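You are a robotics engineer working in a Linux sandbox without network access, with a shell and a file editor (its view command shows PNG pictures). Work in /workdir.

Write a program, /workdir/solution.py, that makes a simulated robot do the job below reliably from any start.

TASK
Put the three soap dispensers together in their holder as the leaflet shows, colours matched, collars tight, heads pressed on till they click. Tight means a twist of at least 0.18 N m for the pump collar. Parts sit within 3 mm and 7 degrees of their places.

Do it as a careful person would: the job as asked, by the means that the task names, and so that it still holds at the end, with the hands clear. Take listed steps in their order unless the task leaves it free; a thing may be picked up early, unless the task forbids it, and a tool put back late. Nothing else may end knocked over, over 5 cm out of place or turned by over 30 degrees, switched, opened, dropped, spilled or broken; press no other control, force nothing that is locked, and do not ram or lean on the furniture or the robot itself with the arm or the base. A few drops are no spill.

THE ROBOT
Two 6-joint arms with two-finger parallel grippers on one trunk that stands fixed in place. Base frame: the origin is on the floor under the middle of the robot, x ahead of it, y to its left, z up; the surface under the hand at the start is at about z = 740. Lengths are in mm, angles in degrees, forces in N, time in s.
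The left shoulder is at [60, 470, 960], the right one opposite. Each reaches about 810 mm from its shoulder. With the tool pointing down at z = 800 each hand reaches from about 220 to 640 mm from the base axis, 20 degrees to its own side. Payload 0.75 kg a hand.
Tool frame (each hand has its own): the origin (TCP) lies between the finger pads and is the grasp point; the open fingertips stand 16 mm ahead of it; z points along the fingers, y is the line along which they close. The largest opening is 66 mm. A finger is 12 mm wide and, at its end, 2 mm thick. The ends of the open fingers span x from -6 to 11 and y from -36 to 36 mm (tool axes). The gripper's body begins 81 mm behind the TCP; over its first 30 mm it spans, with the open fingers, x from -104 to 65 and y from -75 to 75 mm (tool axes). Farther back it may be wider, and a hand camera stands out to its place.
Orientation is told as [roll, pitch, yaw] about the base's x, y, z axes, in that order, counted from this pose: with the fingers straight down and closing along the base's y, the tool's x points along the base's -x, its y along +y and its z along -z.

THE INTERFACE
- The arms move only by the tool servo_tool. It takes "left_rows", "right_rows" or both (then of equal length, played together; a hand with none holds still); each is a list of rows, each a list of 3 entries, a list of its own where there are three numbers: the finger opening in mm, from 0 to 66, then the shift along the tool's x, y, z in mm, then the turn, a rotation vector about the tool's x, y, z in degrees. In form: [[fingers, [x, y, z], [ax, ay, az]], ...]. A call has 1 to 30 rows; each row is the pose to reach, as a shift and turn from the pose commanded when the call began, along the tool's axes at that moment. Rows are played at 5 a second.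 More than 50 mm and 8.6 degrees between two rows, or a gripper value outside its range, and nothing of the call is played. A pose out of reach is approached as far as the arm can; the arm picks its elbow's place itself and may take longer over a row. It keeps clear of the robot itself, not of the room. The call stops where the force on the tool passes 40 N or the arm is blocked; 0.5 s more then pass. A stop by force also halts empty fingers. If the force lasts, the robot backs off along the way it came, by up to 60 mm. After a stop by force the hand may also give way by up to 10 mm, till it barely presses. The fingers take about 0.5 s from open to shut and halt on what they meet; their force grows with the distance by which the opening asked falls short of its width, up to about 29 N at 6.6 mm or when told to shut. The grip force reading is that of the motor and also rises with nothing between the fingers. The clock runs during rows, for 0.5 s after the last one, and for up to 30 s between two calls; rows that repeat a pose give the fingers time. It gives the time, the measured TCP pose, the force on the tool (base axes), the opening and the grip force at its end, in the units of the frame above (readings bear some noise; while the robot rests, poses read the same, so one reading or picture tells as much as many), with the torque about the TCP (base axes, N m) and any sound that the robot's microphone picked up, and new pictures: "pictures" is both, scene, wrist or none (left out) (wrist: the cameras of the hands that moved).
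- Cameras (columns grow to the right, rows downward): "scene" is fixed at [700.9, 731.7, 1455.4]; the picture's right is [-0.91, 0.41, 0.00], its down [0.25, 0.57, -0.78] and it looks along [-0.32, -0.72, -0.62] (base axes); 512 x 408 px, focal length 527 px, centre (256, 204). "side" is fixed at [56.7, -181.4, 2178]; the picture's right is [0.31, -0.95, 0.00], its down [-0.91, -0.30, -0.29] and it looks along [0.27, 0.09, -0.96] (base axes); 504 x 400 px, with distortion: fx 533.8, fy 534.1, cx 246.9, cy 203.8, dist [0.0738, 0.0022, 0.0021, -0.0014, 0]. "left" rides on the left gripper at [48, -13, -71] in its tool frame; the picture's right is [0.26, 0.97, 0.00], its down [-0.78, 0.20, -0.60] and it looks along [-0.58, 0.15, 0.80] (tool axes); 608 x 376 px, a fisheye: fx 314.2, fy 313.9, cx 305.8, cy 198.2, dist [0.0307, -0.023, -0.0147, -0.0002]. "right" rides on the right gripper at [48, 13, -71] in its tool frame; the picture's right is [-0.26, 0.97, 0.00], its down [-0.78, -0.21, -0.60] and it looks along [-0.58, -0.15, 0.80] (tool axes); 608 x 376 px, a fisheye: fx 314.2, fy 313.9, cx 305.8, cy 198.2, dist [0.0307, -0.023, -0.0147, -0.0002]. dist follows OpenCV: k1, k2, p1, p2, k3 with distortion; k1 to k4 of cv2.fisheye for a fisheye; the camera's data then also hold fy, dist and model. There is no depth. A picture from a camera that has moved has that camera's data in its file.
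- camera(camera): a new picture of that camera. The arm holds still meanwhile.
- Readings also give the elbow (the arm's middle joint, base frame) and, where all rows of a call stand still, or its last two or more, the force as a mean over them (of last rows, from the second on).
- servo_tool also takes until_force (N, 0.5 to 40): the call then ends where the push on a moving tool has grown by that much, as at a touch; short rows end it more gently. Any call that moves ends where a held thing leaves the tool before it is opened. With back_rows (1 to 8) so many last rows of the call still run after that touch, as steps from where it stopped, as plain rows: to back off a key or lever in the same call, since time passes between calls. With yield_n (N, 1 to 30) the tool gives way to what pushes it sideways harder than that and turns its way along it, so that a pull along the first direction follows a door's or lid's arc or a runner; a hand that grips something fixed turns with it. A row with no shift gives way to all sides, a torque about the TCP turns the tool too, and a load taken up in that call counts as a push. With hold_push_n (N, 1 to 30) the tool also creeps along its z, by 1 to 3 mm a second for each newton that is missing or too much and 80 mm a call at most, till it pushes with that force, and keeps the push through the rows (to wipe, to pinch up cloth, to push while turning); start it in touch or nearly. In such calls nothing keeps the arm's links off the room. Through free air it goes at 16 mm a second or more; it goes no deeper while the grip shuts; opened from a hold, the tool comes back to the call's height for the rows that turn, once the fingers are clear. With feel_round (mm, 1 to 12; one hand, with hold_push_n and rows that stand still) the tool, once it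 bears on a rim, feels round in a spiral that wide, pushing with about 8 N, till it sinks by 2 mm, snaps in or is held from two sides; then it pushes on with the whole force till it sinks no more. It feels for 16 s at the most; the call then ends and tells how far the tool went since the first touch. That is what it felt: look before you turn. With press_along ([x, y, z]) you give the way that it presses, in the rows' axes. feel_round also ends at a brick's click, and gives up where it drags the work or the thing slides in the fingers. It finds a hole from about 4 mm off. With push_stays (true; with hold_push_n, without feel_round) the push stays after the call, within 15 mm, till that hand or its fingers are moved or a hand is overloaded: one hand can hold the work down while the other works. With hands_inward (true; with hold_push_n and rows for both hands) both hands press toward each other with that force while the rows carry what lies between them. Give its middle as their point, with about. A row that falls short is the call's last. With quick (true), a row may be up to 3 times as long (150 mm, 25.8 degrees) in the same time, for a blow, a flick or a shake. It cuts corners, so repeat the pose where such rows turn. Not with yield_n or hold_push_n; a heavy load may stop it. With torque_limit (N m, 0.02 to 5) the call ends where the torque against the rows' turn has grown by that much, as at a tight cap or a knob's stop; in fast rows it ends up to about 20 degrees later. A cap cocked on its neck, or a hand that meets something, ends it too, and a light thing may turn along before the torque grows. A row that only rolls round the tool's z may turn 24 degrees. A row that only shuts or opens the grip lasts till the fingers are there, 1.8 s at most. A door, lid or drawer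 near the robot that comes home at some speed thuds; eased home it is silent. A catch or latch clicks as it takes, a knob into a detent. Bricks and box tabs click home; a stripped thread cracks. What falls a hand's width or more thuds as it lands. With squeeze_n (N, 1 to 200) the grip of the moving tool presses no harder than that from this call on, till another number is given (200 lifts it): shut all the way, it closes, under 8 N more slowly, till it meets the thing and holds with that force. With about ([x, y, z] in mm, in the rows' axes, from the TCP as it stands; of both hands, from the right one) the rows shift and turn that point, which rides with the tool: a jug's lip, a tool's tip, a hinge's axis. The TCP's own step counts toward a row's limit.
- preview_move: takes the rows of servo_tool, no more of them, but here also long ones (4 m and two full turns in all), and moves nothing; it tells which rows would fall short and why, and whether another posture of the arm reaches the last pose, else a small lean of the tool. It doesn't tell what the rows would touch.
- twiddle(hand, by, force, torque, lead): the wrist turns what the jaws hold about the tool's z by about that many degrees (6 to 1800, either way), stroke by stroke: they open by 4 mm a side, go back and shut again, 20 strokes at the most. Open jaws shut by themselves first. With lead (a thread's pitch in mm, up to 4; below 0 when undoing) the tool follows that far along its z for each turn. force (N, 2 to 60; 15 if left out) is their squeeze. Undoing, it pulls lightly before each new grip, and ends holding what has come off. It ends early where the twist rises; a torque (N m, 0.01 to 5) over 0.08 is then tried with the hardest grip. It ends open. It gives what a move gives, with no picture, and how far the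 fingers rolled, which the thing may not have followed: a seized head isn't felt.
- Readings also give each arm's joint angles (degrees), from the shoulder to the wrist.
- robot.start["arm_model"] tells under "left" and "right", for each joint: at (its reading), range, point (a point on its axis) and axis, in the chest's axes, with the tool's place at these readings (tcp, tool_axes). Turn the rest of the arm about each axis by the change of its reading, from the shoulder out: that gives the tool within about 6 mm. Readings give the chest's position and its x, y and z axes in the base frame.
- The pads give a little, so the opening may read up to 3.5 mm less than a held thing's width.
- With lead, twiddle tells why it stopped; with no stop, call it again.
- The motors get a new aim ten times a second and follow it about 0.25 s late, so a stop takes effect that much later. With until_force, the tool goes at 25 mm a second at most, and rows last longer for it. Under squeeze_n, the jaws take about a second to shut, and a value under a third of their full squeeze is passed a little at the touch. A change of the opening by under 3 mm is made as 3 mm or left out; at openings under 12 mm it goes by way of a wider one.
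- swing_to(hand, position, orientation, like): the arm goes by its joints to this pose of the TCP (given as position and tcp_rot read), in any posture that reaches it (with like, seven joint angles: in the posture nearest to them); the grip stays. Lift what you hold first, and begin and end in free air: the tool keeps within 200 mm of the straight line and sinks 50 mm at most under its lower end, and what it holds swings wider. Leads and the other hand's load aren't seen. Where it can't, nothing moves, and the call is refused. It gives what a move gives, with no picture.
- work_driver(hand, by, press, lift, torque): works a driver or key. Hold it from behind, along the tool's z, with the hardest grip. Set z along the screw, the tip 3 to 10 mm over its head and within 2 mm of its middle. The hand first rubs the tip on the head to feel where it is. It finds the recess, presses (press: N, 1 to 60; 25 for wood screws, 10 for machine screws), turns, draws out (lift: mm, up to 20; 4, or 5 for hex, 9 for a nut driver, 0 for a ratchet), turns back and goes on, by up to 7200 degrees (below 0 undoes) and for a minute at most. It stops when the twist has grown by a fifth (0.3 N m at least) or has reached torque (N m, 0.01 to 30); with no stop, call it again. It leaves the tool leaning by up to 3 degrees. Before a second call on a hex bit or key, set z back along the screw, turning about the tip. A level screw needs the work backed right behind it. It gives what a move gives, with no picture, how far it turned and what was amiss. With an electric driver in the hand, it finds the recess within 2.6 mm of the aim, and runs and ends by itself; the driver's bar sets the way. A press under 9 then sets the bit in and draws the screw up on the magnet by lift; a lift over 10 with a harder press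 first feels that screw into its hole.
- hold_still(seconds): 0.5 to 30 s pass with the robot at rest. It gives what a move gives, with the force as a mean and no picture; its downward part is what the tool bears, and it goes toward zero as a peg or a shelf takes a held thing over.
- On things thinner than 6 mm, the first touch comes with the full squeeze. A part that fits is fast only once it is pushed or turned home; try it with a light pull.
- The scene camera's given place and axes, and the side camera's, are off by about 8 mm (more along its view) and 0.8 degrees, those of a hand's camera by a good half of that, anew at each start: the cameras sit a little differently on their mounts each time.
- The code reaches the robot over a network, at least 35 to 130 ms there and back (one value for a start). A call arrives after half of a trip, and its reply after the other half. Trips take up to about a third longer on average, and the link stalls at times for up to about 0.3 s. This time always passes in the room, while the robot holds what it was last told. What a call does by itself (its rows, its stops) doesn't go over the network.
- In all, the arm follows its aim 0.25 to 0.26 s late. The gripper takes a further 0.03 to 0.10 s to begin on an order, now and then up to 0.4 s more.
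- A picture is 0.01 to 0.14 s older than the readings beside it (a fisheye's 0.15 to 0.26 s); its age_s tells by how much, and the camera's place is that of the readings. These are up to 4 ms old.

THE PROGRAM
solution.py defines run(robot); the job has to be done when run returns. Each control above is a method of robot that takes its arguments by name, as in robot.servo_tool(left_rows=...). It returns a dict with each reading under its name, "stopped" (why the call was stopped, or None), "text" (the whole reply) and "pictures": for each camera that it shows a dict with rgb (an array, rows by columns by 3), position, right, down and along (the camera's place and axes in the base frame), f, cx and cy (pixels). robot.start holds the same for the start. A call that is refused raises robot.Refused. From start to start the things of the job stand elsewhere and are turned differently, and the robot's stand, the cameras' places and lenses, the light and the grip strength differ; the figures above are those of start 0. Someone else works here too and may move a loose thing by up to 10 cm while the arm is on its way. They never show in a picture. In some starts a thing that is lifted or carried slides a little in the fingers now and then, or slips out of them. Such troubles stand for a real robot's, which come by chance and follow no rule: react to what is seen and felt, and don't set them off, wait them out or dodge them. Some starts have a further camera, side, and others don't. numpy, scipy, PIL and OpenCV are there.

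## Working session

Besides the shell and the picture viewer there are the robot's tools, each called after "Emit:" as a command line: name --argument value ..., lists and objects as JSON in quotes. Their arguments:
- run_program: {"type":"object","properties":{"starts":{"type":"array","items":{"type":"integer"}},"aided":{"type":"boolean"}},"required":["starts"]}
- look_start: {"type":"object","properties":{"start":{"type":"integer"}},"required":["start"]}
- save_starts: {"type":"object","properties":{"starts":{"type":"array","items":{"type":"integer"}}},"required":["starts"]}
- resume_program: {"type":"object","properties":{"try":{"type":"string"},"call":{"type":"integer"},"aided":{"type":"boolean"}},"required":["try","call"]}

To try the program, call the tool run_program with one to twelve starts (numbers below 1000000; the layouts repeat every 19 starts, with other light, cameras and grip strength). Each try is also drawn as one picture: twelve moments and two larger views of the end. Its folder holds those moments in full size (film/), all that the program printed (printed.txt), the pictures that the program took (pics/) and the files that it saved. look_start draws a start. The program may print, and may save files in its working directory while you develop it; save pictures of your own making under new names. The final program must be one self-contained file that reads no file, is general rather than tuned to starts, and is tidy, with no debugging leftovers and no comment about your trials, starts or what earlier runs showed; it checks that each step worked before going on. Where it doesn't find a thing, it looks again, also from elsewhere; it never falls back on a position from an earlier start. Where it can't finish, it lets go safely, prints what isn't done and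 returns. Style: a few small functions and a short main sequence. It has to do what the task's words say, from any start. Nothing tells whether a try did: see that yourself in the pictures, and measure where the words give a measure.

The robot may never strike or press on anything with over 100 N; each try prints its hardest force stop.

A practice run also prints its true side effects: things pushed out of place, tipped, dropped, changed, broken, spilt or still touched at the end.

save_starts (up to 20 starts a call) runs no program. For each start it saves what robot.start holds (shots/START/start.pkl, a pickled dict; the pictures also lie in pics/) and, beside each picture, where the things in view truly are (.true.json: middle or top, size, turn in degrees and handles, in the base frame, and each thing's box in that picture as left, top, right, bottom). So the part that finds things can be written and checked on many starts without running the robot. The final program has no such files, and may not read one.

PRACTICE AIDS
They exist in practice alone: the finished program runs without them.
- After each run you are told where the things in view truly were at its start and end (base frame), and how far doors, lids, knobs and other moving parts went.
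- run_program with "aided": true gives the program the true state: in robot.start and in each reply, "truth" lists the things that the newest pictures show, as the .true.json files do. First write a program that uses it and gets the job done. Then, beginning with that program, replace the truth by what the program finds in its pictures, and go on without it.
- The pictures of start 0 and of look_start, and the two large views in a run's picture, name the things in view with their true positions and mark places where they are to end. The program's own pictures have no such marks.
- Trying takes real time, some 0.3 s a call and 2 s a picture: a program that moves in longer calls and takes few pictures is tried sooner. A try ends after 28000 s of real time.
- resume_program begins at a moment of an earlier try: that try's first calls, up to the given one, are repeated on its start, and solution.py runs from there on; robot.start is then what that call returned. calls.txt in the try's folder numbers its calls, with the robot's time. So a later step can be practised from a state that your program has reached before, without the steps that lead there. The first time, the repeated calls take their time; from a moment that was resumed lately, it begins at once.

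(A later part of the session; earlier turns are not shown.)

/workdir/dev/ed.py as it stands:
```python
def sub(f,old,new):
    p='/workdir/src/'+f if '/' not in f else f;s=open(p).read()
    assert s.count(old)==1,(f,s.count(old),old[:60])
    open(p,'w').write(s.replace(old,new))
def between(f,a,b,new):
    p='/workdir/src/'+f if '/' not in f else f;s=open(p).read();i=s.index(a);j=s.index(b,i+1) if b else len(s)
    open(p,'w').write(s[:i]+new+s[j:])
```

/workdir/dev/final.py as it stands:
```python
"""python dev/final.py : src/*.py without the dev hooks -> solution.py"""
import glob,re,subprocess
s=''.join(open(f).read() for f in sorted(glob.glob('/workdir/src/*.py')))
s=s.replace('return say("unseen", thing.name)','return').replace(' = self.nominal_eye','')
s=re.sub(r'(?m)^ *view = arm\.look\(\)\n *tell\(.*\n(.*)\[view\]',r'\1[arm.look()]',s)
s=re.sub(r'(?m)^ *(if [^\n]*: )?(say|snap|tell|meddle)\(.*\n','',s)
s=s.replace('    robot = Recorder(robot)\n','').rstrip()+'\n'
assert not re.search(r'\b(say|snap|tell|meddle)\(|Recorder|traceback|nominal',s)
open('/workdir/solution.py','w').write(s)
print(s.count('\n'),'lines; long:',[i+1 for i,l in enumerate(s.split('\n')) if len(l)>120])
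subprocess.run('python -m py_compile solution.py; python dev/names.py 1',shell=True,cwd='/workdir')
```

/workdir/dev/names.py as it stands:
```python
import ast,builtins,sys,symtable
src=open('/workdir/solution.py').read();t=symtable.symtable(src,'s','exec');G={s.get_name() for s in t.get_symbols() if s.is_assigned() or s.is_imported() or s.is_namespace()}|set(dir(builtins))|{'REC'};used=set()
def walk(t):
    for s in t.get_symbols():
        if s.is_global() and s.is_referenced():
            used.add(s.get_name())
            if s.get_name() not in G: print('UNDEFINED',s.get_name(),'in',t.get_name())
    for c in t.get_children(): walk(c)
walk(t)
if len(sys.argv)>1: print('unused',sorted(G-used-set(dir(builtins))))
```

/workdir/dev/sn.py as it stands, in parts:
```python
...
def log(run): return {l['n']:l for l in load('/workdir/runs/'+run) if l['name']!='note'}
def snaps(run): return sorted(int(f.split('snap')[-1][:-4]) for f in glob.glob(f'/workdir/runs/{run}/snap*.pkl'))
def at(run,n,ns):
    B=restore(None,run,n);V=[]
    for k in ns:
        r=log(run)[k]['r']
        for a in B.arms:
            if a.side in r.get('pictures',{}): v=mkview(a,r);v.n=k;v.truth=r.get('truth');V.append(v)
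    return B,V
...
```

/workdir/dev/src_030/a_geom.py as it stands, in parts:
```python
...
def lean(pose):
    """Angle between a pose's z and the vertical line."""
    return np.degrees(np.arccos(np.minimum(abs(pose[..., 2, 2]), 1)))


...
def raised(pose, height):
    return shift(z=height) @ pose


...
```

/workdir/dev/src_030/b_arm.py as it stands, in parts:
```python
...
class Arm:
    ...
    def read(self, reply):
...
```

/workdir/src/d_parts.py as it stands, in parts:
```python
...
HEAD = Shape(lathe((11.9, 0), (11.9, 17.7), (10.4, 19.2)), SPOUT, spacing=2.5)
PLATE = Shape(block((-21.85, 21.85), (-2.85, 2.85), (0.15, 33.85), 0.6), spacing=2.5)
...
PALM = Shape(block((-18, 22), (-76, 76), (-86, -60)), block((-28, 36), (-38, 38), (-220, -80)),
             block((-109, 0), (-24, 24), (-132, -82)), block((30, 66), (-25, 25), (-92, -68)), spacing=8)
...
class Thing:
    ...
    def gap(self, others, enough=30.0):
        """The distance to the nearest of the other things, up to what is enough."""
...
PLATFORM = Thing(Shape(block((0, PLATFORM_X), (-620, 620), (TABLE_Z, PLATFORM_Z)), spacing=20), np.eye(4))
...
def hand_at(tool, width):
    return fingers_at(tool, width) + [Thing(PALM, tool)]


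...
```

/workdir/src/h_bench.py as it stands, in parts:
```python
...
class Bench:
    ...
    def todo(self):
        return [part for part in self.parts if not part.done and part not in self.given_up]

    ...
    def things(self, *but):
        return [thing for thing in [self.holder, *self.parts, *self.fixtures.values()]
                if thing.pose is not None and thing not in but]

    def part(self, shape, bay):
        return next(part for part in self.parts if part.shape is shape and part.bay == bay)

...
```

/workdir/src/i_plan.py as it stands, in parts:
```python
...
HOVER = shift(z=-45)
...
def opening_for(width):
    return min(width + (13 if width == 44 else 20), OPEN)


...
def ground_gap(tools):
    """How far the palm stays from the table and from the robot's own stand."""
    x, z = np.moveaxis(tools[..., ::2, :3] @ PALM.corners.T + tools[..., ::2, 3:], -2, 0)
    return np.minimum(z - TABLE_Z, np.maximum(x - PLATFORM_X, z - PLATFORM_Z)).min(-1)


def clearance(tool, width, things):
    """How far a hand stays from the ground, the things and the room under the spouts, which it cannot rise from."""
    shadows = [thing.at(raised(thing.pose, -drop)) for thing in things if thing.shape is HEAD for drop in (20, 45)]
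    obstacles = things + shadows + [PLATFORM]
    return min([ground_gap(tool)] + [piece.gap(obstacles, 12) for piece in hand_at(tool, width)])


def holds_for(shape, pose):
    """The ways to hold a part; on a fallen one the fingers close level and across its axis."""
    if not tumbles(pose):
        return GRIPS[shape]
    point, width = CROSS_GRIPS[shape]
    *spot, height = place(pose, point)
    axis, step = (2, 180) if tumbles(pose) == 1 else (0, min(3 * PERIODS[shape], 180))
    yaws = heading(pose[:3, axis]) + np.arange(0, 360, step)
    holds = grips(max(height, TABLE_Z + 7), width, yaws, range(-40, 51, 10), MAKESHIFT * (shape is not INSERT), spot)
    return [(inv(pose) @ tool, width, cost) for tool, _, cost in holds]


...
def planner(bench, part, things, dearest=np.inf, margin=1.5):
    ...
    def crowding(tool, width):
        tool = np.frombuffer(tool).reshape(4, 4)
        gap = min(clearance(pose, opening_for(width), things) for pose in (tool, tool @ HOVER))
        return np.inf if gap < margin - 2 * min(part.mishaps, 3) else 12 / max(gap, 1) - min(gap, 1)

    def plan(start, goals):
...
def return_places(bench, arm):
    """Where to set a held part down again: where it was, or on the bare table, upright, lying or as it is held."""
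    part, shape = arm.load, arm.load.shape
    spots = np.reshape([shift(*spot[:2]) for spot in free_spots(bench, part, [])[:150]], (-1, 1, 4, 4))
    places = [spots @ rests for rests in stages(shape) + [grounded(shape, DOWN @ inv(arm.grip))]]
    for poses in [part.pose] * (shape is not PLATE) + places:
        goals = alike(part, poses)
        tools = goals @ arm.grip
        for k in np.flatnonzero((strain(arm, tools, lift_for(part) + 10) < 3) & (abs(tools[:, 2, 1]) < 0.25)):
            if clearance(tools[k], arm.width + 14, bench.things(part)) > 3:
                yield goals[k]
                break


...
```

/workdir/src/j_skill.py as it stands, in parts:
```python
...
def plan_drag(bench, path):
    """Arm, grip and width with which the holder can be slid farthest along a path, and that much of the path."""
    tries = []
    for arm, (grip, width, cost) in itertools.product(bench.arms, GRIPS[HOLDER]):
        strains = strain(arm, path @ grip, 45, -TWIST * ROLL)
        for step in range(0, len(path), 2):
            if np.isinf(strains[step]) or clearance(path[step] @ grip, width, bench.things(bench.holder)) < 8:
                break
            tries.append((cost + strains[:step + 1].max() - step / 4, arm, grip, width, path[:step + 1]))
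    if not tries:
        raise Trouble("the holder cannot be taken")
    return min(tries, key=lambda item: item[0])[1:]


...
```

```bash
cd /workdir && cat /tmp/m1.txt /tmp/m2.txt | grep -e ' [PL] ' -e travel -e sight -e '^[0-9]' | sed 's/ ([a-z]*)//g; s/|.*//' | tr -d '\n' | sed 's/  */ /g' | fold -w 200 | head -20; cat > dev/gaps.py <<'E'
"""python dev/gaps.py RUNNO.. : least real gaps between the palm and the seated heads while the plates go in"""
exec(open('/workdir/dev/sn.py').read())
for run in sorted(os.path.basename(p) for a in sys.argv[1:] for p in glob.glob(f'/workdir/runs/{a}_*')):
    L=log(run);S=snaps(run);out=[]
    for s,e in zip(S,S[1:]):
        B,_=at(run,s,[])
        if not B.todo or B.todo[0].shape is not PLATE: continue
        H=[p for p in B.parts if p.shape is HEAD and p.done];best=(99,0,'')
        for n in range(s+1,e):
            arm=B.arms['left_rows' in L[n]['kw']];arm.read(L[n]['r']);best=min(best,(round(Thing(PALM,arm.pose).gap(H,40),1),round(float(lean(arm.pose))),arm.side[0]))
        out.append('%.0f/%d%s'%best)
    print(run,*out)
E
python dev/gaps.py 033 034
```

```text
8 1 put_in P pump head name plate -3 release P pump head name plate 0 0 set_down P bottle pump head 1 release P bottle pump head 1 put_in P pump head name plate -1 release P pump head name plate -1 pu
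t_in P pump head name plate -2 release P pump head name plate 1 1 close_on P fixed collar 1 pick_up P fixed collar 1 pick_up P bottle pump head 1 release P pump head name plate 1 release P pump head n
ame plate 2 0 put_in P bottle bottle -3 release P bottle bottle -2 set_down P bottle pump head -2 release P bottle pump head 1 put_in P pump head name plate -1 release P pump head name plate 0 put_in 
P pump head name plate -1 release P pump head name plate 3 -1 put_in P bottle bottle -3 release P bottle bottle -0 put_in P pump head name plate -1 release P pump head name plate 0 put_in P pump head 
name plate -1 release P pump head name plate 9 -0 put_in P bottle bottle -4 release P bottle bottle 1 travel P bottle pump head -5 set_down P bottle pump head 0 put_in P pump head name plate -1 releas
e P pump head name plate 0 put_in P pump head name plate -1 release P pump head name plate -2 close_on P collar name plate 10 1 set_down P rack collar 0 release P rack collar -1 put_in P pump head nam
e plate -1 release P pump head name plate 0 put_in P pump head name plate -0 release P pump head name plate 11 1 close_on P rack collar 1 pick_up P rack collar 1 release P pump head name plate 0 put_i
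n P pump head name plate -0 release P pump head name plate -1 put_in P pump head name plate -2 release P pump head name plate 12 0 put_in P bottle bottle -3 release P bottle bottle -1 put_in P pump he
ad name plate -2 release P pump head name plate 0 put_in P pump head name plate -1 release P pump head name plate 13 -1 put_in P bottle bottle -3 release P bottle bottle -0 put_in P pump head name pla
te -1 release P pump head name plate 1 put_in P pump head name plate -0 release P pump head name plate 033_start103 2/8r 4/25l 3/5r
033_start110
033_start114 7/26l 9/25l 7/25r
033_start16 7/25r 11/25r 11/26r
033_start30 9/25l 7/25l 5/25l
033_start35 7/25r 6/25r 9/25r
034_start103 -3/30r 5/25l -7/5r
034_start110 9/26l 8/26l 18/34r
034_start19 7/25l 8/26l 10/26r
034_start23 7/25l 7/26l 14/30r
034_start31 6/22l 9/26l 16/32r
034_start33 5/25l 9/25l 11/35r
034_start52 8/25l 4/20l 8/35r
034_start71 5/25l 5/20l 13/31r
```

```bash
cd /workdir && cat > /tmp/e.py <<'E'
exec(open('/workdir/dev/ed.py').read())
between('i_plan.py','def clearance','def holds_for','''def clearance(tool, width, things):
    """How far the fingers and the palm each stay from the ground, the things and the room under the spouts."""
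    shadows = [thing.at(raised(thing.pose, -drop)) for thing in things if thing.shape is HEAD for drop in (20, 45)]
    *fingers, palm = [piece.gap(things + shadows + [PLATFORM], 12) for piece in hand_at(tool, width)]
    return np.array([min(fingers), min(palm, ground_gap(tool))])


''')
sub('i_plan.py','''        gap = min(clearance(pose, opening_for(width), things) for pose in (tool, tool @ HOVER))
        return np.inf if gap < margin - 2 * min(part.mishaps, 3) else 12 / max(gap, 1) - min(gap, 1)
''','''        gaps = np.minimum(*[clearance(pose, opening_for(width), things) for pose in (tool, tool @ HOVER)])
        costs = 12 / np.maximum(gaps, 1) - np.minimum(gaps, 1)
        return np.inf if gaps.min() < margin - 2 * min(part.mishaps, 3) else costs @ [1, 2]
''')
sub('i_plan.py','bench.things(part)) > 3:','bench.things(part)).min() > 3:')
sub('i_plan.py','bench.things(bench.holder)) < 8:','bench.things(bench.holder)).min() < 8:')
E
python /tmp/e.py; grep -n 'clearance(' src/*.py | wc -l; (timeout 570 python dev/t_audit.py 270 3 8 0 1 2 3 4 5 6 7 > /tmp/m1.txt 2>&1 &  timeout 570 python dev/t_audit.py 270 3 9 10 11 12 13 14 15 16 17 18 > /tmp/m2.txt 2>&1; wait); cat /tmp/m1.txt /tmp/m2.txt | grep -e ' [PL] ' -e travel -e sight -e '^[0-9]' -e Error | sed 's/ ([a-z]*)//g; s/|.*//; s/^\([0-9]\)/#\1/; s/pump //g; s/name //g' | tr -d '\n' | sed 's/  */ /g' | fold -w 200 | head -20; grep -oh '| .*' /tmp/m1.txt /tmp/m2.txt | tr '\n' ' '
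```

```text
4
#8 !The truth value of an array with more than one element is ambiguous. Use a.any() or a.all()Traceback (most recent call last):ValueError: The truth value of an array with more than one element is a
mbiguous. Use a.any() or a.all()#0 !The truth value of an array with more than one element is ambiguous. Use a.any() or a.all()Traceback (most recent call last):ValueError: The truth value of an array
 with more than one element is ambiguous. Use a.any() or a.all()#1 !The truth value of an array with more than one element is ambiguous. Use a.any() or a.all()Traceback (most recent call last):ValueEr
ror: The truth value of an array with more than one element is ambiguous. Use a.any() or a.all()#2 !The truth value of an array with more than one element is ambiguous. Use a.any() or a.all()Traceback
 (most recent call last):ValueError: The truth value of an array with more than one element is ambiguous. Use a.any() or a.all()#3 !The truth value of an array with more than one element is ambiguous.
 Use a.any() or a.all()Traceback (most recent call last):ValueError: The truth value of an array with more than one element is ambiguous. Use a.any() or a.all()#4 !The truth value of an array with mor
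e than one element is ambiguous. Use a.any() or a.all()Traceback (most recent call last):ValueError: The truth value of an array with more than one element is ambiguous. Use a.any() or a.all()#5 !The 
truth value of an array with more than one element is ambiguous. Use a.any() or a.all()Traceback (most recent call last):ValueError: The truth value of an array with more than one element is ambiguous
. Use a.any() or a.all()#6 !The truth value of an array with more than one element is ambiguous. Use a.any() or a.all()Traceback (most recent call last):ValueError: The truth value of an array with mo
re than one element is ambiguous. Use a.any() or a.all()#7 !The truth value of an array with more than one element is ambiguous. Use a.any() or a.all()Traceback (most recent call last):ValueError: The
 truth value of an array with more than one element is ambiguous. Use a.any() or a.all()#9 !The truth value of an array with more than one element is ambiguous. Use a.any() or a.all()Traceback (most r
ecent call last):ValueError: The truth value of an array with more than one element is ambiguous. Use a.any() or a.all()#10 !The truth value of an array with more than one element is ambiguous. Use a.
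any() or a.all()Traceback (most recent call last):ValueError: The truth value of an array with more than one element is ambiguous. Use a.any() or a.all()#11 !The truth value of an array with more than
 one element is ambiguous. Use a.any() or a.all()Traceback (most recent call last):ValueError: The truth value of an array with more than one element is ambiguous. Use a.any() or a.all()#12 !The truth
 value of an array with more than one element is ambiguous. Use a.any() or a.all()Traceback (most recent call last):ValueError: The truth value of an array with more than one element is ambiguous. Use
 a.any() or a.all()#13 !The truth value of an array with more than one element is ambiguous. Use a.any() or a.all()Traceback (most recent call last):ValueError: The truth value of an array with more t
han one element is ambiguous. Use a.any() or a.all()#14 !The truth value of an array with more than one element is ambiguous. Use a.any() or a.all()Traceback (most recent call last):ValueError: The tr
uth value of an array with more than one element is ambiguous. Use a.any() or a.all()#15 !The truth value of an array with more than one element is ambiguous. Use a.any() or a.all()Traceback (most rec
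ent call last):ValueError: The truth value of an array with more than one element is ambiguous. Use a.any() or a.all()#16 !The truth value of an array with more than one element is ambiguous. Use a.an
y() or a.all()Traceback (most recent call last):ValueError: The truth value of an array with more than one element is ambiguous. Use a.any() or a.all()#17 !The truth value of an array with more than o
| 0 4 s | 72 6 s | 34 15 s | 36 4 s | 77 5 s | 69 7 s | 59 8 s | 0 3 s | 0 4 s | 98 6 s | 81 7 s | 33 5 s | 67 5 s | 107 6 s | 72 6 s | 137 8 s | 0 4 s | 0 3 s | 66 7 s Traceback (most recent call last):
  File "/tmp/e.py", line 17, in <module>
    sub('i_plan.py','bench.things(bench.holder)) < 8:','bench.things(bench.holder)).min() < 8:')
    ~~~^^^^^^^^^^^^^^^^^^^^^^^^^^^^^^^^^^^^^^^^^^^^^^^^^^^^^^^^^^^^^^^^^^^^^^^^^^^^^^^^^^^^^^^^^
  File "<string>", line 3, in sub
AssertionError: ('i_plan.py', 0, 'bench.things(bench.holder)) < 8:')
```

```bash
cd /workdir && cat > /tmp/e.py <<'E'
exec(open('/workdir/dev/ed.py').read())
sub('j_skill.py','bench.things(bench.holder)) < 8:','bench.things(bench.holder)).min() < 8:')
E
python /tmp/e.py && (timeout 570 python dev/t_audit.py 270 3 8 0 1 2 3 4 5 6 7 > /tmp/m1.txt 2>&1 &  timeout 570 python dev/t_audit.py 270 3 9 10 11 12 13 14 15 16 17 18 > /tmp/m2.txt 2>&1; wait); cat /tmp/m1.txt /tmp/m2.txt | grep -e ' [PL] ' -e travel -e sight -e '^[0-9]' | sed 's/ ([a-z]*)//g; s/|.*//; s/^\([0-9]\)/#\1/; s/pump //g; s/name //g' | tr -d '\n' | sed 's/  */ /g' | fold -w 200 | head -8; grep -oh '| .*' /tmp/m1.txt /tmp/m2.txt | tr '\n' ' '
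```

```text
#8 1 put_in P head plate -3 release P head plate #0 0 set_down P bottle head 1 release P bottle head #1 1 close_on P fixed collar 1 pick_up P fixed collar 1 pick_up P bottle head 1 release P head plat
e #2 0 put_in P bottle bottle -3 release P bottle bottle -2 set_down P bottle head -2 release P bottle head #3 -1 put_in P bottle bottle -3 release P bottle bottle -0 put_in P head plate -1 release P 
head plate #4 -0 put_in P bottle bottle -3 release P bottle bottle -2 close_on P rack collar #5 1 release P head plate #6 1 release P bottle bottle #7 #9 -0 put_in P bottle bottle -4 release P bottle 
bottle 1 travel P bottle head -5 set_down P bottle head 0 put_in P head plate -1 release P head plate -2 close_on P collar plate #10 #11 1 close_on P rack collar 1 pick_up P rack collar 1 release P he
ad plate -2 put_in P head plate -2 release P head plate #12 0 put_in P bottle bottle -3 release P bottle bottle #13 -1 put_in P bottle bottle -3 release P bottle bottle -0 put_in P head plate -1 relea
se P head plate #14 -1 travel P bottle head -3 set_down P bottle head 1 release P bottle head -0 pick_up P rack head -0 put_in P head plate -1 release P head plate 0 put_in P head plate -1 release P h
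ead plate #15 -0 put_in P bottle bottle -3 release P bottle bottle -1 close_on P rack collar -1 put_in P head plate -2 release P head plate #16 1 put_in P head plate 1 release P head plate #17 1 sight
_seat L bottle bottle -1 put_in P bottle bottle -4 release P bottle bottle #18 1 release P rack head 0 pick_up P rack head | 1173 22 s | 1246 56 s | 1337 37 s | 1224 77 s | 1289 44 s | 1340 37 s | 1273 28 s | 1128 20 s | 1178 24 s | 1330 35 s | 1245 31 s | 1203 54 s | 1348 35 s | 1294 35 s | 1369 39 s | 1305 69 s | 1188 25 s | 1197 35 s | 1237 27 s 
```

```bash
cd /workdir && python dev/final.py && wc -l solution.py && awk 'length>120{print FILENAME": "FNR": "length}' solution.py
```

```text
unused ['KNUCKLE', 'REC', 'WEDGE', '_', 'run']
1620 lines; long: []
1620 solution.py
```

```bash
cd /workdir && sed -n 1,560p solution.py
```

```text
"""Put three soap dispensers together in their holder.

The arms calibrate themselves against the holder, find every part by fitting its shape to the
hand cameras' pictures, and follow the leaflet: bottles, inserts, collars, heads, name plates.
Lengths are in mm, angles in degrees, poses are 4 x 4 matrices in the base frame.
"""
import copy
import functools
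import itertools

import cv2
import numpy as np
from numpy.linalg import inv, norm
from scipy import ndimage
from scipy.optimize import least_squares
from scipy.spatial import ConvexHull
from scipy.spatial.transform import Rotation

TABLE_Z = 740.0
TABLE_MIDDLE, TABLE_HALF = np.array([520, 0]), np.array([310, 700])
TABLE_COLOUR = np.array([100, 64, 63], np.float32)
PLATFORM_X, PLATFORM_Z = 185.0, 836.0  # front edge of the stand that bears the arms
UP = np.array([0.0, 0.0, 1.0])


class Trouble(RuntimeError):
    """A step did not work."""


def altered(original, **changes):
    changed = copy.copy(original)
    vars(changed).update(changes)
    return changed


# ---------------------------------------------------------------- geometry

def shift(x=0.0, y=0.0, z=0.0):
    pose = np.eye(4)
    pose[:3, 3] = x, y, z
    return pose


def turn(axis, degrees):
    """The turn about 'x', 'y' or 'z', for one angle or an array of them."""
    angle = np.radians(degrees)
    i, j = {"x": (1, 2), "y": (2, 0), "z": (0, 1)}[axis]
    pose = np.tile(np.eye(4), np.shape(angle) + (1, 1))
    pose[..., i, i] = pose[..., j, j] = np.cos(angle)
    pose[..., j, i], pose[..., i, j] = np.sin(angle), -np.sin(angle)
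    return pose


def from_twist(numbers):
    pose = shift(*numbers[:3])
    pose[:3, :3] = cv2.Rodrigues(np.radians(numbers[3:]))[0]
    return pose


def twist(pose):
    """Shift and rotation vector of a pose."""
    rotation = Rotation.from_matrix(pose[..., :3, :3]).as_rotvec(degrees=True)
    return np.concatenate([pose[..., :3, 3], rotation], -1)


def place(pose, points):
    return np.asarray(points) @ pose[:3, :3].T + pose[:3, 3]


def unit(vectors):
    return vectors / (norm(vectors, axis=-1, keepdims=True) + 1e-12)


def wrap(degrees, period=360.0):
    return (degrees + period / 2) % period - period / 2


def heading(vector):
    return np.degrees(np.arctan2(vector[..., 1], vector[..., 0]))


def lean(pose):
    """Angle between a pose's z and the vertical line."""
    return np.degrees(np.arccos(np.minimum(abs(pose[..., 2, 2]), 1)))


def tumbles(pose):
    """By how many quarter turns a thing has fallen over: 0 if upright, 1 on its side, 2 upside down."""
    return round(np.arccos(np.clip(pose[2, 2], -1, 1)) / (np.pi / 2))


def raised(pose, height):
    return shift(z=height) @ pose


def erect(pose):
    return shift(*pose[:3, 3]) @ turn("z", heading(pose[:3, 0]))


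def flat(pose):
    return raised(erect(pose), TABLE_Z - pose[2, 3])


def jiggled(pose):
    """A few poses around this one, as far off as a thing may be set down."""
    return [shift(x, y) @ pose @ turn("z", x * y / 12) for x in (-6, 6) for y in (-6, 6)]


def spun(pose, step, period=360):
    """A pose turned about the vertical in steps."""
    return turn("z", np.arange(0, period, step)) @ pose


# ---------------------------------------------------------------- arms

JOINT_AXES = "zyyzyz"
LINKS = np.array([[0, 0, 0], [59.55, 0, 300], [0, 0, 300], [0, 0, 0], [0, 0, 0], [0, 0, 199.8]])
JOINT_RANGE = np.array([[-120, -35, 29, -80, 18, -168], [120, 68, 155, 80, 121, 168]])
STIFFNESS = np.array([75, 265, 240, 50, 140, 50]) * 1000 * np.pi / 180  # N mm per degree
FRICTION = np.array([0.35, 0.7, 0.4, 0.12, 0.05, 0.3])  # how far the joints trail their aims
STEERING = np.array([0.3, 0, 0, 1, 1, 0])  # the joints that answer best to small changes
ROLL = np.eye(6)[5]
DOWN = turn("y", 180)
OPEN = 66.0


def link_frames(shoulder, joints):
    frame, frames = shift(*shoulder), []
    for k, axis in enumerate(JOINT_AXES):
        frame = frame @ turn(axis, joints[..., k]) @ shift(*LINKS[k])
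        frames.append(frame)
    return frames


def solve_joints(shoulder, pose):
    """Joint angles for one tool pose or many, elbow up; NaN where it is out of reach."""
    wrist = pose[..., :3, 3] - LINKS[5, 2] * pose[..., :3, 2] - shoulder
    span, upper, fore = norm(wrist, axis=-1), norm(LINKS[1]), LINKS[2, 2]
    crank = np.arctan2(LINKS[1, 0], LINKS[1, 2])
    with np.errstate(invalid="ignore"):
        elbow = np.arccos((span ** 2 - upper ** 2 - fore ** 2) / (2 * upper * fore)) + crank
        rise = np.arccos((span ** 2 + upper ** 2 - fore ** 2) / (2 * upper * span)) + crank
    lift = np.arccos(wrist[..., 2] / span) - rise
    forearm = turn("z", heading(wrist)) @ turn("y", np.degrees(lift + elbow))
    hand = np.swapaxes(forearm, -1, -2) @ pose
    bend = np.arccos(np.clip(hand[..., 2, 2], -1, 1))
    roll = np.arctan2(hand[..., 2, 1], -hand[..., 2, 0])
    return np.stack([heading(wrist), np.degrees(lift), np.degrees(elbow),
                     heading(hand[..., :, 2]), np.degrees(bend), np.degrees(roll)], -1)


def sag(joints):
    """How far the joints give under the arm's own weight."""
    upper, fore = np.sin(np.radians([joints[..., 1:2] + 11, joints[..., 1:2] + joints[..., 2:3]]))
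    return upper * [0, 1, 0, 0, 0, 0] + fore * [0, 0.5, 0.67, 0, 0, 0]


def in_range(joints, slack=0.0):
    return ((joints > JOINT_RANGE[0] - slack) & (joints < JOINT_RANGE[1] + slack)).all(-1)


class Arm:
    """One arm, moved in true poses: joint offsets, friction and softness are allowed for."""

    def __init__(self, robot, side):
        self.robot, self.side = robot, side
        start = robot.start
        self.shoulder = np.add(start["chest position"], start["arm_model"][side]["point"][1])
        self.offsets = np.zeros(6)
        self.opening, self.load, self.grip, self.clicked = OPEN, None, None, False
        self.gains = np.ones(3, np.float32)
        self.read(start)
        self.rest()
        self.eye = inv(self.reading) @ camera_pose(start["pictures"][side])

    def forward(self, joints):
        return link_frames(self.shoulder, joints)[-1]

    def solve(self, pose):
        return solve_joints(self.shoulder, pose)

    @property
    def joints(self):
        return self.motors + self.offsets

    @property
    def aim(self):
        return self.motor_aim + self.offsets

    @property
    def pose(self):
        return self.forward(self.joints)

    def carried(self, tool):
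        return [self.load.at(tool @ inv(self.grip))] if self.load else []

    def read(self, reply):
        roll, pitch, yaw = reply[f"{self.side}_tcp_rot"]
        self.reading = (shift(*reply[f"{self.side}_position"])
                        @ turn("z", yaw) @ turn("y", pitch) @ turn("x", roll) @ DOWN)
        self.motors = self.solve(self.reading)
        self.width = reply[f"{self.side}_gripper_width"]
        self.force = np.array(reply[f"{self.side}_wrist_force"])
        self.torque = np.array(reply[f"{self.side}_torque"])
        self.clicked |= any(sound in str(reply.get("heard")) for sound in ("snap", "click"))
        return reply

    def rest(self):
        """Take it that the arm aims at where it stands, as it does after a stop."""
        self.motor_aim, self.lead = self.motors, np.zeros(6)

    def levers(self, joints, tip=np.eye(4)):
        """How far a point of the tool shifts for a radian of each joint."""
        frames = link_frames(self.shoulder, joints)
        pivots = [shift(*self.shoulder)] + frames[:-1]
        return np.array([np.cross(pivot[:3, "xyz".index(axis)], (frames[-1] @ tip - pivot)[:3, 3])
                         for pivot, axis in zip(pivots, JOINT_AXES)])

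    def give(self, joints, force):
        """How far beyond these angles the motors must aim for the tool to push with a force."""
        return self.levers(joints) @ force / STIFFNESS

    def send(self, steps, **options):
        rows = [[self.opening, step[:3], step[3:]] for step in steps.tolist()]
        try:
            return self.read(self.robot.servo_tool(**{f"{self.side}_rows": rows}, **options))
        except self.robot.Refused as refusal:
            raise Trouble(f"the {self.side} arm refused a move: {refusal}") from refusal

    def play(self, aims):
        """Aim at these joint angles, row by row."""
        if np.isnan(aims).any():
            raise Trouble(f"out of the {self.side} arm's reach")
        for first in range(0, len(aims), 30):
            motors = np.array([self.aim, *aims[first:first + 30]]) - self.offsets
            poses = self.forward(motors - sag(motors))
            reply = self.send(twist(inv(poses[0]) @ poses[1:]))
            self.motor_aim = motors[-1]
            if reply["stopped"] or "out of reach" in reply["text"]:
                self.rest()
                raise Trouble(f"the {self.side} arm stopped: {reply['stopped'] or 'out of reach'}")

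    def line(self, start, goal, speed):
        """Joint angles, one set a row, that take the tool straight to the goal and ease it in."""
        first, last = self.solve(start), self.solve(goal)
        if np.isnan(first + last).any():
            raise Trouble(f"out of the {self.side} arm's reach")
        for count in itertools.count(3):
            share = np.linspace(0, 1, count + 1)[:, None]
            share = share ** 2 * (3 - 2 * share)
            swung = first + share * (last - first)
            poses = self.forward(swung)
            poses[:, :3, 3] = start[:3, 3] + share * (goal - start)[:3, 3]
            path = self.solve(poses) if in_range(self.solve(poses), 8).all() else swung
            steps = twist(inv(self.forward(path[:-1])) @ self.forward(path[1:]))
            if norm(steps[:, :3], axis=1).max() < speed / 5 and norm(steps[:, 3:], axis=1).max() < 7:
                return path

    def move(self, *goals, speed=190.0):
        """Go through poses in free air, leading each joint by its friction, and learn from where it ends."""
        legs = [self.line(start, goal, speed)[1:] for start, goal in zip((self.pose,) + goals, goals)
                if not np.allclose(start, goal)]
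        path, aims = np.concatenate([[self.joints]] + legs), [self.joints + self.lead]
        for before, joints in zip(path, path[1:]):
            change = np.clip(2 * (joints - before), -0.7 * FRICTION, 0.7 * FRICTION)
            self.lead = np.clip(self.lead + change, -FRICTION, FRICTION)
            aims.append(joints + self.lead)
        self.play(aims + 2 * aims[-1:])
        self.motor_aim = self.motor_aim + 0.25 * np.clip(self.joints - path[-1], -1.5, 1.5)

    def glide(self, goal, way=-UP, steer=0.5, patience=0):
        """Creep along a way to the goal, steering onto its line by the wrist, unless something holds the tool up."""
        tip, lag = inv(self.grip) if self.load else PAD, 0.0
        for _ in range(60):
            error = ((goal - self.pose) @ tip)[:3, 3]
            ahead = error @ way
            patience -= ahead < 0.8
            held_up = lag + min(self.force[2], 9) > 13
            if held_up or ahead < 0.8 and (patience < 0 or norm(error - ahead * way) < 0.6):
                return
            pace = np.clip(ahead / 4, 1.5, 5) * (ahead >= 0.8)
            levers = STEERING[:, None] * self.levers(self.joints, tip) @ (np.eye(3) - np.outer(way, way))
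            swerve = STEERING * (levers @ np.linalg.solve(levers.T @ levers + 1600 * np.eye(3), error))
            aim = self.solve(shift(*pace * way) @ self.forward(self.aim)) + steer * np.degrees(swerve)
            self.play([(self.aim + 3 * aim) / 4, aim])
            advance = ahead - ((goal - self.pose) @ tip)[:3, 3] @ way
            lag = max(0, lag + pace - 2 * advance)

    def fingers(self, opening):
        self.opening, self.clicked = float(min(opening, OPEN)), False
        self.send(np.zeros((3, 6)))

    def look(self):
        return View(self, self.send(np.zeros((1, 6)), pictures="wrist")["pictures"][self.side])

    def lookout(self, bearing, reach, tilt, roll):
        """A pose high over the table; the bearing counts toward the other arm."""
        inward = 1 if self.side == "right" else -1
        return (shift(*self.shoulder[:2], TABLE_Z + 260) @ turn("z", inward * bearing) @ shift(reach)
                @ turn("y", -tilt) @ turn("x", inward * roll / 3) @ turn("z", inward * roll) @ DOWN)


def camera_pose(picture):
    pose = shift(*picture["position"])
    axes = np.column_stack([picture["right"], picture["down"], picture["along"]])
    pose[:3, :3] = Rotation.from_matrix(axes).as_matrix()
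    return pose


# ---------------------------------------------------------------- shapes

def block(xs, ys, zs, bevel=0.0):
    corners = np.array(list(itertools.product(xs, ys, zs)), float)
    inward = np.sign(corners.mean(0) - corners) * bevel
    return np.concatenate([corners + inward * (1 - axis) for axis in np.eye(3)])


def lathe(*profile):
    """The corners of a round solid, from pairs of radius and height."""
    return np.concatenate([turn("z", np.arange(0, 360, 15))[:, :3, :3] @ [r, 0, z] for r, z in profile])


def rectangle(x0, x1, y0, y1, z):
    return np.array([[x0, y0, z], [x1, y0, z], [x1, y1, z], [x0, y1, z]], float)


def edge_marks(start, end, outward, face, other_face, spacing):
    count = int(np.ceil(norm(end - start) / spacing))
    return [[start + (end - start) * (k + 0.5) / count, unit(end - start), outward, face, other_face]
            for k in range(count)]


class Shape:
    """Convex solids, with marks along their edges.

    A mark holds a point, the edge's direction, the way out of the solid and the two faces' normals.
    Rims are the outlines of top faces or, at height 0, of the underside.
    """

    def __init__(self, *solids, rims=(), spacing=4.0):
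        self.solids, marks, rim_marks = [], [], []
        for corners in solids:
            hull = ConvexHull(corners)
            self.solids.append(np.unique(hull.equations.round(5), axis=0))
            for one, neighbours in enumerate(hull.neighbors):
                for other in neighbours[neighbours > one]:
                    faces = hull.equations[[one, other], :3]
                    if faces[0] @ faces[1] < 0.9999:
                        ends = corners[np.intersect1d(hull.simplices[one], hull.simplices[other])]
                        marks += edge_marks(*ends, faces.sum(0), *faces, spacing)
        for rim in rims:
            face = UP if rim[0, 2] else -UP
            for start, end in zip(rim, np.roll(rim, -1, 0)):
                rim_marks += edge_marks(start, end, np.cross(end - start, UP), face, 0 * face, spacing)
        self.corners = np.unique(np.concatenate(solids), axis=0)
        self.points = np.concatenate([np.array(marks)[:, 0], self.corners, [solid.mean(0) for solid in solids]])
        self.marks, self.rims = np.array(marks), np.reshape(rim_marks, (-1, 5, 3))
        self.middle = (self.points.min(0) + self.points.max(0)) / 2
        self.radius = norm(self.points - self.middle, axis=1).max()

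    def above(self, level):
        """The same shape, known in pictures only by its marks above a level."""
        return altered(self, marks=self.marks[self.marks[:, 0, 2] >= level])

    def known_by(self, pose):
        """The marks to seek in pictures: the silhouette; if there are rims, those that face up, or the upper half."""
        if not len(self.rims):
            return self.marks
        rims = self.rims[self.rims[:, 3] @ pose[2, :3] > 0.7]
        return rims if len(rims) else self.marks[self.marks[:, 2] @ pose[2, :3] > 0.2]

    def distance(self, points):
        return np.min([(planes[:, :3] @ points.T + planes[:, 3:]).max(0) for planes in self.solids], 0)

    def hides(self, eye, points, margin):
        """Which points lie behind the solids, grown by the margin, as seen from the eye."""
        hidden, rays = np.zeros(len(points), bool), points - eye
        near = norm(np.cross(unit(rays), self.middle - eye), axis=1) < self.radius + margin + 1
        for planes in self.solids if near.any() else []:
            slope = planes[:, :3] @ rays[near].T + 1e-9
            share = (margin - planes[:, 3] - planes[:, :3] @ eye)[:, None] / slope
            enters = np.where(slope < 0, share, 0).max(0, initial=0)
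            hidden[near] |= enters < np.where(slope > 0, share, 1).min(0, initial=1)
        return hidden


# ---------------------------------------------------------------- the parts and the hands

POCKETS = {"orange": -80, "green": 0, "blue": 80}
HOLDER = Shape(
    block((-125, 125), (-22, 50), (0, 34)), block((-125, 125), (-50, 50), (0, 22)),
    rims=[rectangle(-125, 125, -22, 50, 34), rectangle(-125, 125, -50, -21, 22)]
    + [rectangle(x - 26.75, x + 26.75, -13, 40.5, 34)[::-1] for x in POCKETS.values()]
    + [rectangle(x - 23.15, x + 23.15, -42.2, -34.2, 22)[::-1] for x in POCKETS.values()], spacing=7)
BOTTLE = Shape(block((-24.8, 24.8), (-24.8, 24.8), (0, 72), 2.3), lathe((13, 70), (13, 89.7)))
INSERT = Shape(lathe((2.7, 0), (2.7, 35)), lathe((2.7, 31.7), (9.5, 46), (9.5, 71)), lathe((12.7, 70.2), (12.7, 72)),
               lathe((6.5, 71), (6.5, 85.3)), lathe((3, 85), (3, 101.8)), spacing=3)
COLLAR = Shape(lathe((17.1, 0), (17.1, 17)), spacing=3,
               rims=[lathe((17.1, 17)), lathe((7.1, 17))[::-1], lathe((17.1, 0)), lathe((14.2, 0))[::-1]])
SPOUT = block((-4.2, 4.2), (-33.3, 0), (11.4, 18), 0.8)
HEAD = Shape(lathe((11.9, 0), (11.9, 17.7), (10.4, 19.2)), SPOUT, spacing=2.5)
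PLATE = Shape(block((-21.85, 21.85), (-2.85, 2.85), (0.15, 33.85), 0.6), spacing=2.5)
RACK = Shape(block((-73, 73), (-21, 21), (0, 81)), block((-79, 79), (-38, 38), (0, 7)), spacing=8)
STAND = Shape(block((-99, 99), (-20, 20), (0, 14)), spacing=8)
PERIODS = {HOLDER: 360, BOTTLE: 90, INSERT: 15, COLLAR: 15, HEAD: 360, PLATE: 180}  # of their symmetry
# How a fallen part may lie: its tilt, and its turn about its own axis.
FALLS = {BOTTLE: [(90, 0)], INSERT: [(82, 0)], COLLAR: [(90, 0), (180, 0)], HEAD: [(90, 13), (90, 167), (180, 0)],
         PLATE: [(90, 90)]}

WEDGE = np.concatenate([rectangle(-1.6, 8.4, -0.1, 1.7, 15.6), rectangle(-30.4, 24.4, 8, 37.1, -65)])
KNUCKLE = place(shift(20, 0, -58) @ turn("x", -90), lathe((11.5, 7.5), (11.5, 27)))
FINGERS = {side: Shape(WEDGE * [1, side, 1], KNUCKLE * [1, side, 1]) for side in (1, -1)}
PALM = Shape(block((-18, 22), (-76, 76), (-86, -60)), block((-28, 36), (-38, 38), (-220, -80)),
             block((-109, 0), (-24, 24), (-132, -82)), block((30, 66), (-25, 25), (-92, -68)), spacing=8)
FINGERTIPS = Shape(*[(WEDGE + [0, OPEN / 2, 0]) * [1, side, 1] for side in (1, -1)], spacing=2).above(-32)


class Thing:
    def __init__(self, shape, pose=None, colour=None, name=None):
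        self.shape, self.pose, self.colour, self.name = shape, pose, colour, name

    @property
    def middle(self):
        return place(self.pose, self.shape.middle)

    @property
    def altitude(self):
        return place(self.pose, self.shape.corners)[:, 2].min() - TABLE_Z

    @property
    def overturned(self):
        """The pose at which it would fill the same space, top for bottom."""
        return self.pose @ shift(z=2 * self.shape.middle[2]) @ DOWN

    def at(self, pose):
        return Thing(self.shape, pose, self.colour, self.name)

    def gap(self, others, enough=30.0):
        """The distance to the nearest of the other things, up to what is enough."""
        for other in others:
            if norm(self.middle - other.middle) < self.shape.radius + other.shape.radius + enough:
                between = inv(other.pose) @ self.pose
                enough = min(enough, other.shape.distance(place(between, self.shape.points)).min(),
                             self.shape.distance(place(inv(between), other.shape.points)).min())
        return enough


PLATFORM = Thing(Shape(block((0, PLATFORM_X), (-620, 620), (TABLE_Z, PLATFORM_Z)), spacing=20), np.eye(4))


def fingers_at(tool, width):
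    return [Thing(shape, tool @ shift(y=side * width / 2)) for side, shape in FINGERS.items()]


def hand_at(tool, width):
    return fingers_at(tool, width) + [Thing(PALM, tool)]


PAD = shift(2.5, 0, 10)  # where the fingers bear on a part


def grips(height, width, yaws, tilts, cost=0.0, spot=(0, 0)):
    """Ways to hold a part: the tool's pose in its frame, the width between the fingers and a cost."""
    return [(shift(*spot, height) @ turn("z", yaw) @ turn("y", -tilt) @ DOWN @ inv(PAD), width, cost + (tilt / 25) ** 2)
            for yaw in yaws for tilt in tilts]


def clear_of(solid, holds):
    thing = Thing(Shape(solid), np.eye(4))
    return [hold for hold in holds if thing.gap(fingers_at(*hold[:2])) > -0.5]


STRAIGHT = 0.1  # a grip that costs less than this is from straight above
MAKESHIFT = 4.0  # a grip that costs this much will move a part, but not fit it
ROUND = range(0, 360, 15)
GRIPS = {
    BOTTLE: grips(58, 50, range(0, 360, 90), range(-40, 61, 10)) + grips(82, 26, ROUND, range(0, 51, 10), MAKESHIFT),
    INSERT: grips(83, 13, ROUND, range(0, 61, 10)),
    COLLAR: grips(9.5, 34, ROUND, range(0, 51, 10)),
    HEAD: clear_of(SPOUT, grips(10.5, 24, range(0, 360, 10), range(0, 51, 10)))
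    + grips(13.5, 45, (0, 180), range(0, 51, 10), 2 * MAKESHIFT, (0, -10.7)),
    PLATE: grips(27, 44, (90, 270), range(-10, 51, 5)),  # tilted farther back, the camera sees it edge on
    HOLDER: [hold for x in (-40, 40) for hold in grips(21, 26.5, (90, 270), range(-30, 31, 10), 0, (x, 14))],
}
# The point and width by which a fallen part is held.
CROSS_GRIPS = {BOTTLE: ((0, 0, 55), 50), INSERT: ((0, 0, 83), 13), COLLAR: ((0, 0, 9), 34),
               HEAD: ((0, -10.7, 13.5), 45), PLATE: ((0, 0, 24), 44)}
SLOT_GRIPS = [grip for grip, _, cost in GRIPS[PLATE] if grip[1, 2] > 0.4 and cost < MAKESHIFT]  # clear of the pumps
SEATS = {BOTTLE: (13.75, 10), INSERT: (13.75, 30), COLLAR: (13.75, 88), HEAD: (13.75, 122), PLATE: (-38.2, 10)}
DEPTHS = {BOTTLE: 24, INSERT: 71, COLLAR: 45, HEAD: 11, PLATE: 12}  # of the straight way into the seat
# Heights over its seat at which a part meets the rim, may be let go, and comes to rest by its own weight.
ENTRIES = {BOTTLE: (24, 12, 0), INSERT: (62, 8, 0), COLLAR: (14, 17, 9), HEAD: (10, 11.5, 8), PLATE: (12, 6, 0)}
NAMES = {BOTTLE: "bottle", INSERT: "pump insert", COLLAR: "collar", HEAD: "pump head", PLATE: "name plate"}


class Part(Thing):
    def __init__(self, shape, bay):
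        super().__init__(shape, None, "grey" if shape in (INSERT, COLLAR) else bay, f"{NAMES[shape]} ({bay})")
        self.bay, self.seat = bay, shift(POCKETS[bay], *SEATS[shape])
        self.done, self.mishaps = False, 0
        self.attached = False  # screwed or clicked on, so that the bottle would come up with it


# ---------------------------------------------------------------- pictures

TONES = {
    "orange": lambda rgb: rgb @ [0.6, 0.2, -1.2],
    "green": lambda rgb: rgb @ [-0.8, 1.4, -0.8],
    "blue": lambda rgb: rgb @ [-1, 0, 0.8],
    "white": lambda rgb: rgb.min(-1),
    "grey": lambda rgb: 2 * rgb.min(-1) - 1.25 * rgb.max(-1),
    "black": lambda rgb: -rgb.max(-1),
}
HUES = {  # ranges of log(red / green), log(green / blue) and brightness
    "orange": ((0.33, 0.52, 50), (2, 3, 999)),
    "green": ((-2, 0.07, 25), (-0.08, 2, 999)),
    "blue": ((-2, -2, 25), (-0.12, -0.22, 999)),
    "table": ((0.24, -0.1, 30), (0.6, 0.13, 180)),
    **dict.fromkeys(("white", "grey"), ((-0.17, -0.15, 58), (0.14, 0.19, 999))),
}
EDGE_STEP = 3.5


class View:
    """A hand camera's picture, with the arm's state at the time."""

    def __init__(self, arm, picture):
        self.arm, self.motors = arm, arm.motors
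        self.in_hand = fingers_at(np.eye(4), arm.width) + arm.carried(np.eye(4))
        self.rgb = cv2.GaussianBlur(picture["rgb"].astype(np.float32), (0, 0), 0.8)
        self.focal = np.array([picture["f"], picture["fy"]])
        self.centre = np.array([picture["cx"], picture["cy"]]) - 0.5
        self.angles = np.linspace(0, 1.2, 240)
        self.radii = self.angles * np.polyval([*picture["dist"][3::-1], 1], self.angles ** 2)
        self.rgb *= self.white_balance()

    def white_balance(self):
        """Gains that give the table its known colour."""
        warm, yellow = self.hues()
        table = (warm > 0.27) & (warm < 0.6) & (abs(yellow - 0.05) < 0.15)
        if table.mean() > 0.15:
            self.arm.gains = TABLE_COLOUR / np.median(self.rgb[table], axis=0)
        return self.arm.gains

    def hues(self):
        r, g, b = np.log(self.rgb + 8).transpose(2, 0, 1)
        return r - g, g - b

    def mask(self, colour):
        return cv2.inRange(np.dstack([*self.hues(), self.rgb.max(2)]), *HUES[colour])

    @functools.cache
    def blobs(self, colour):
        """The outlines, in pixels, of the patches of a colour."""
        mask = cv2.morphologyEx(self.mask(colour), cv2.MORPH_OPEN, np.ones((3, 3)))
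        outlines = cv2.findContours(mask, cv2.RETR_EXTERNAL, cv2.CHAIN_APPROX_SIMPLE)[0]
        return [outline[:, 0] for outline in outlines if cv2.contourArea(outline) > 60]

    @property
    def tool(self):
```

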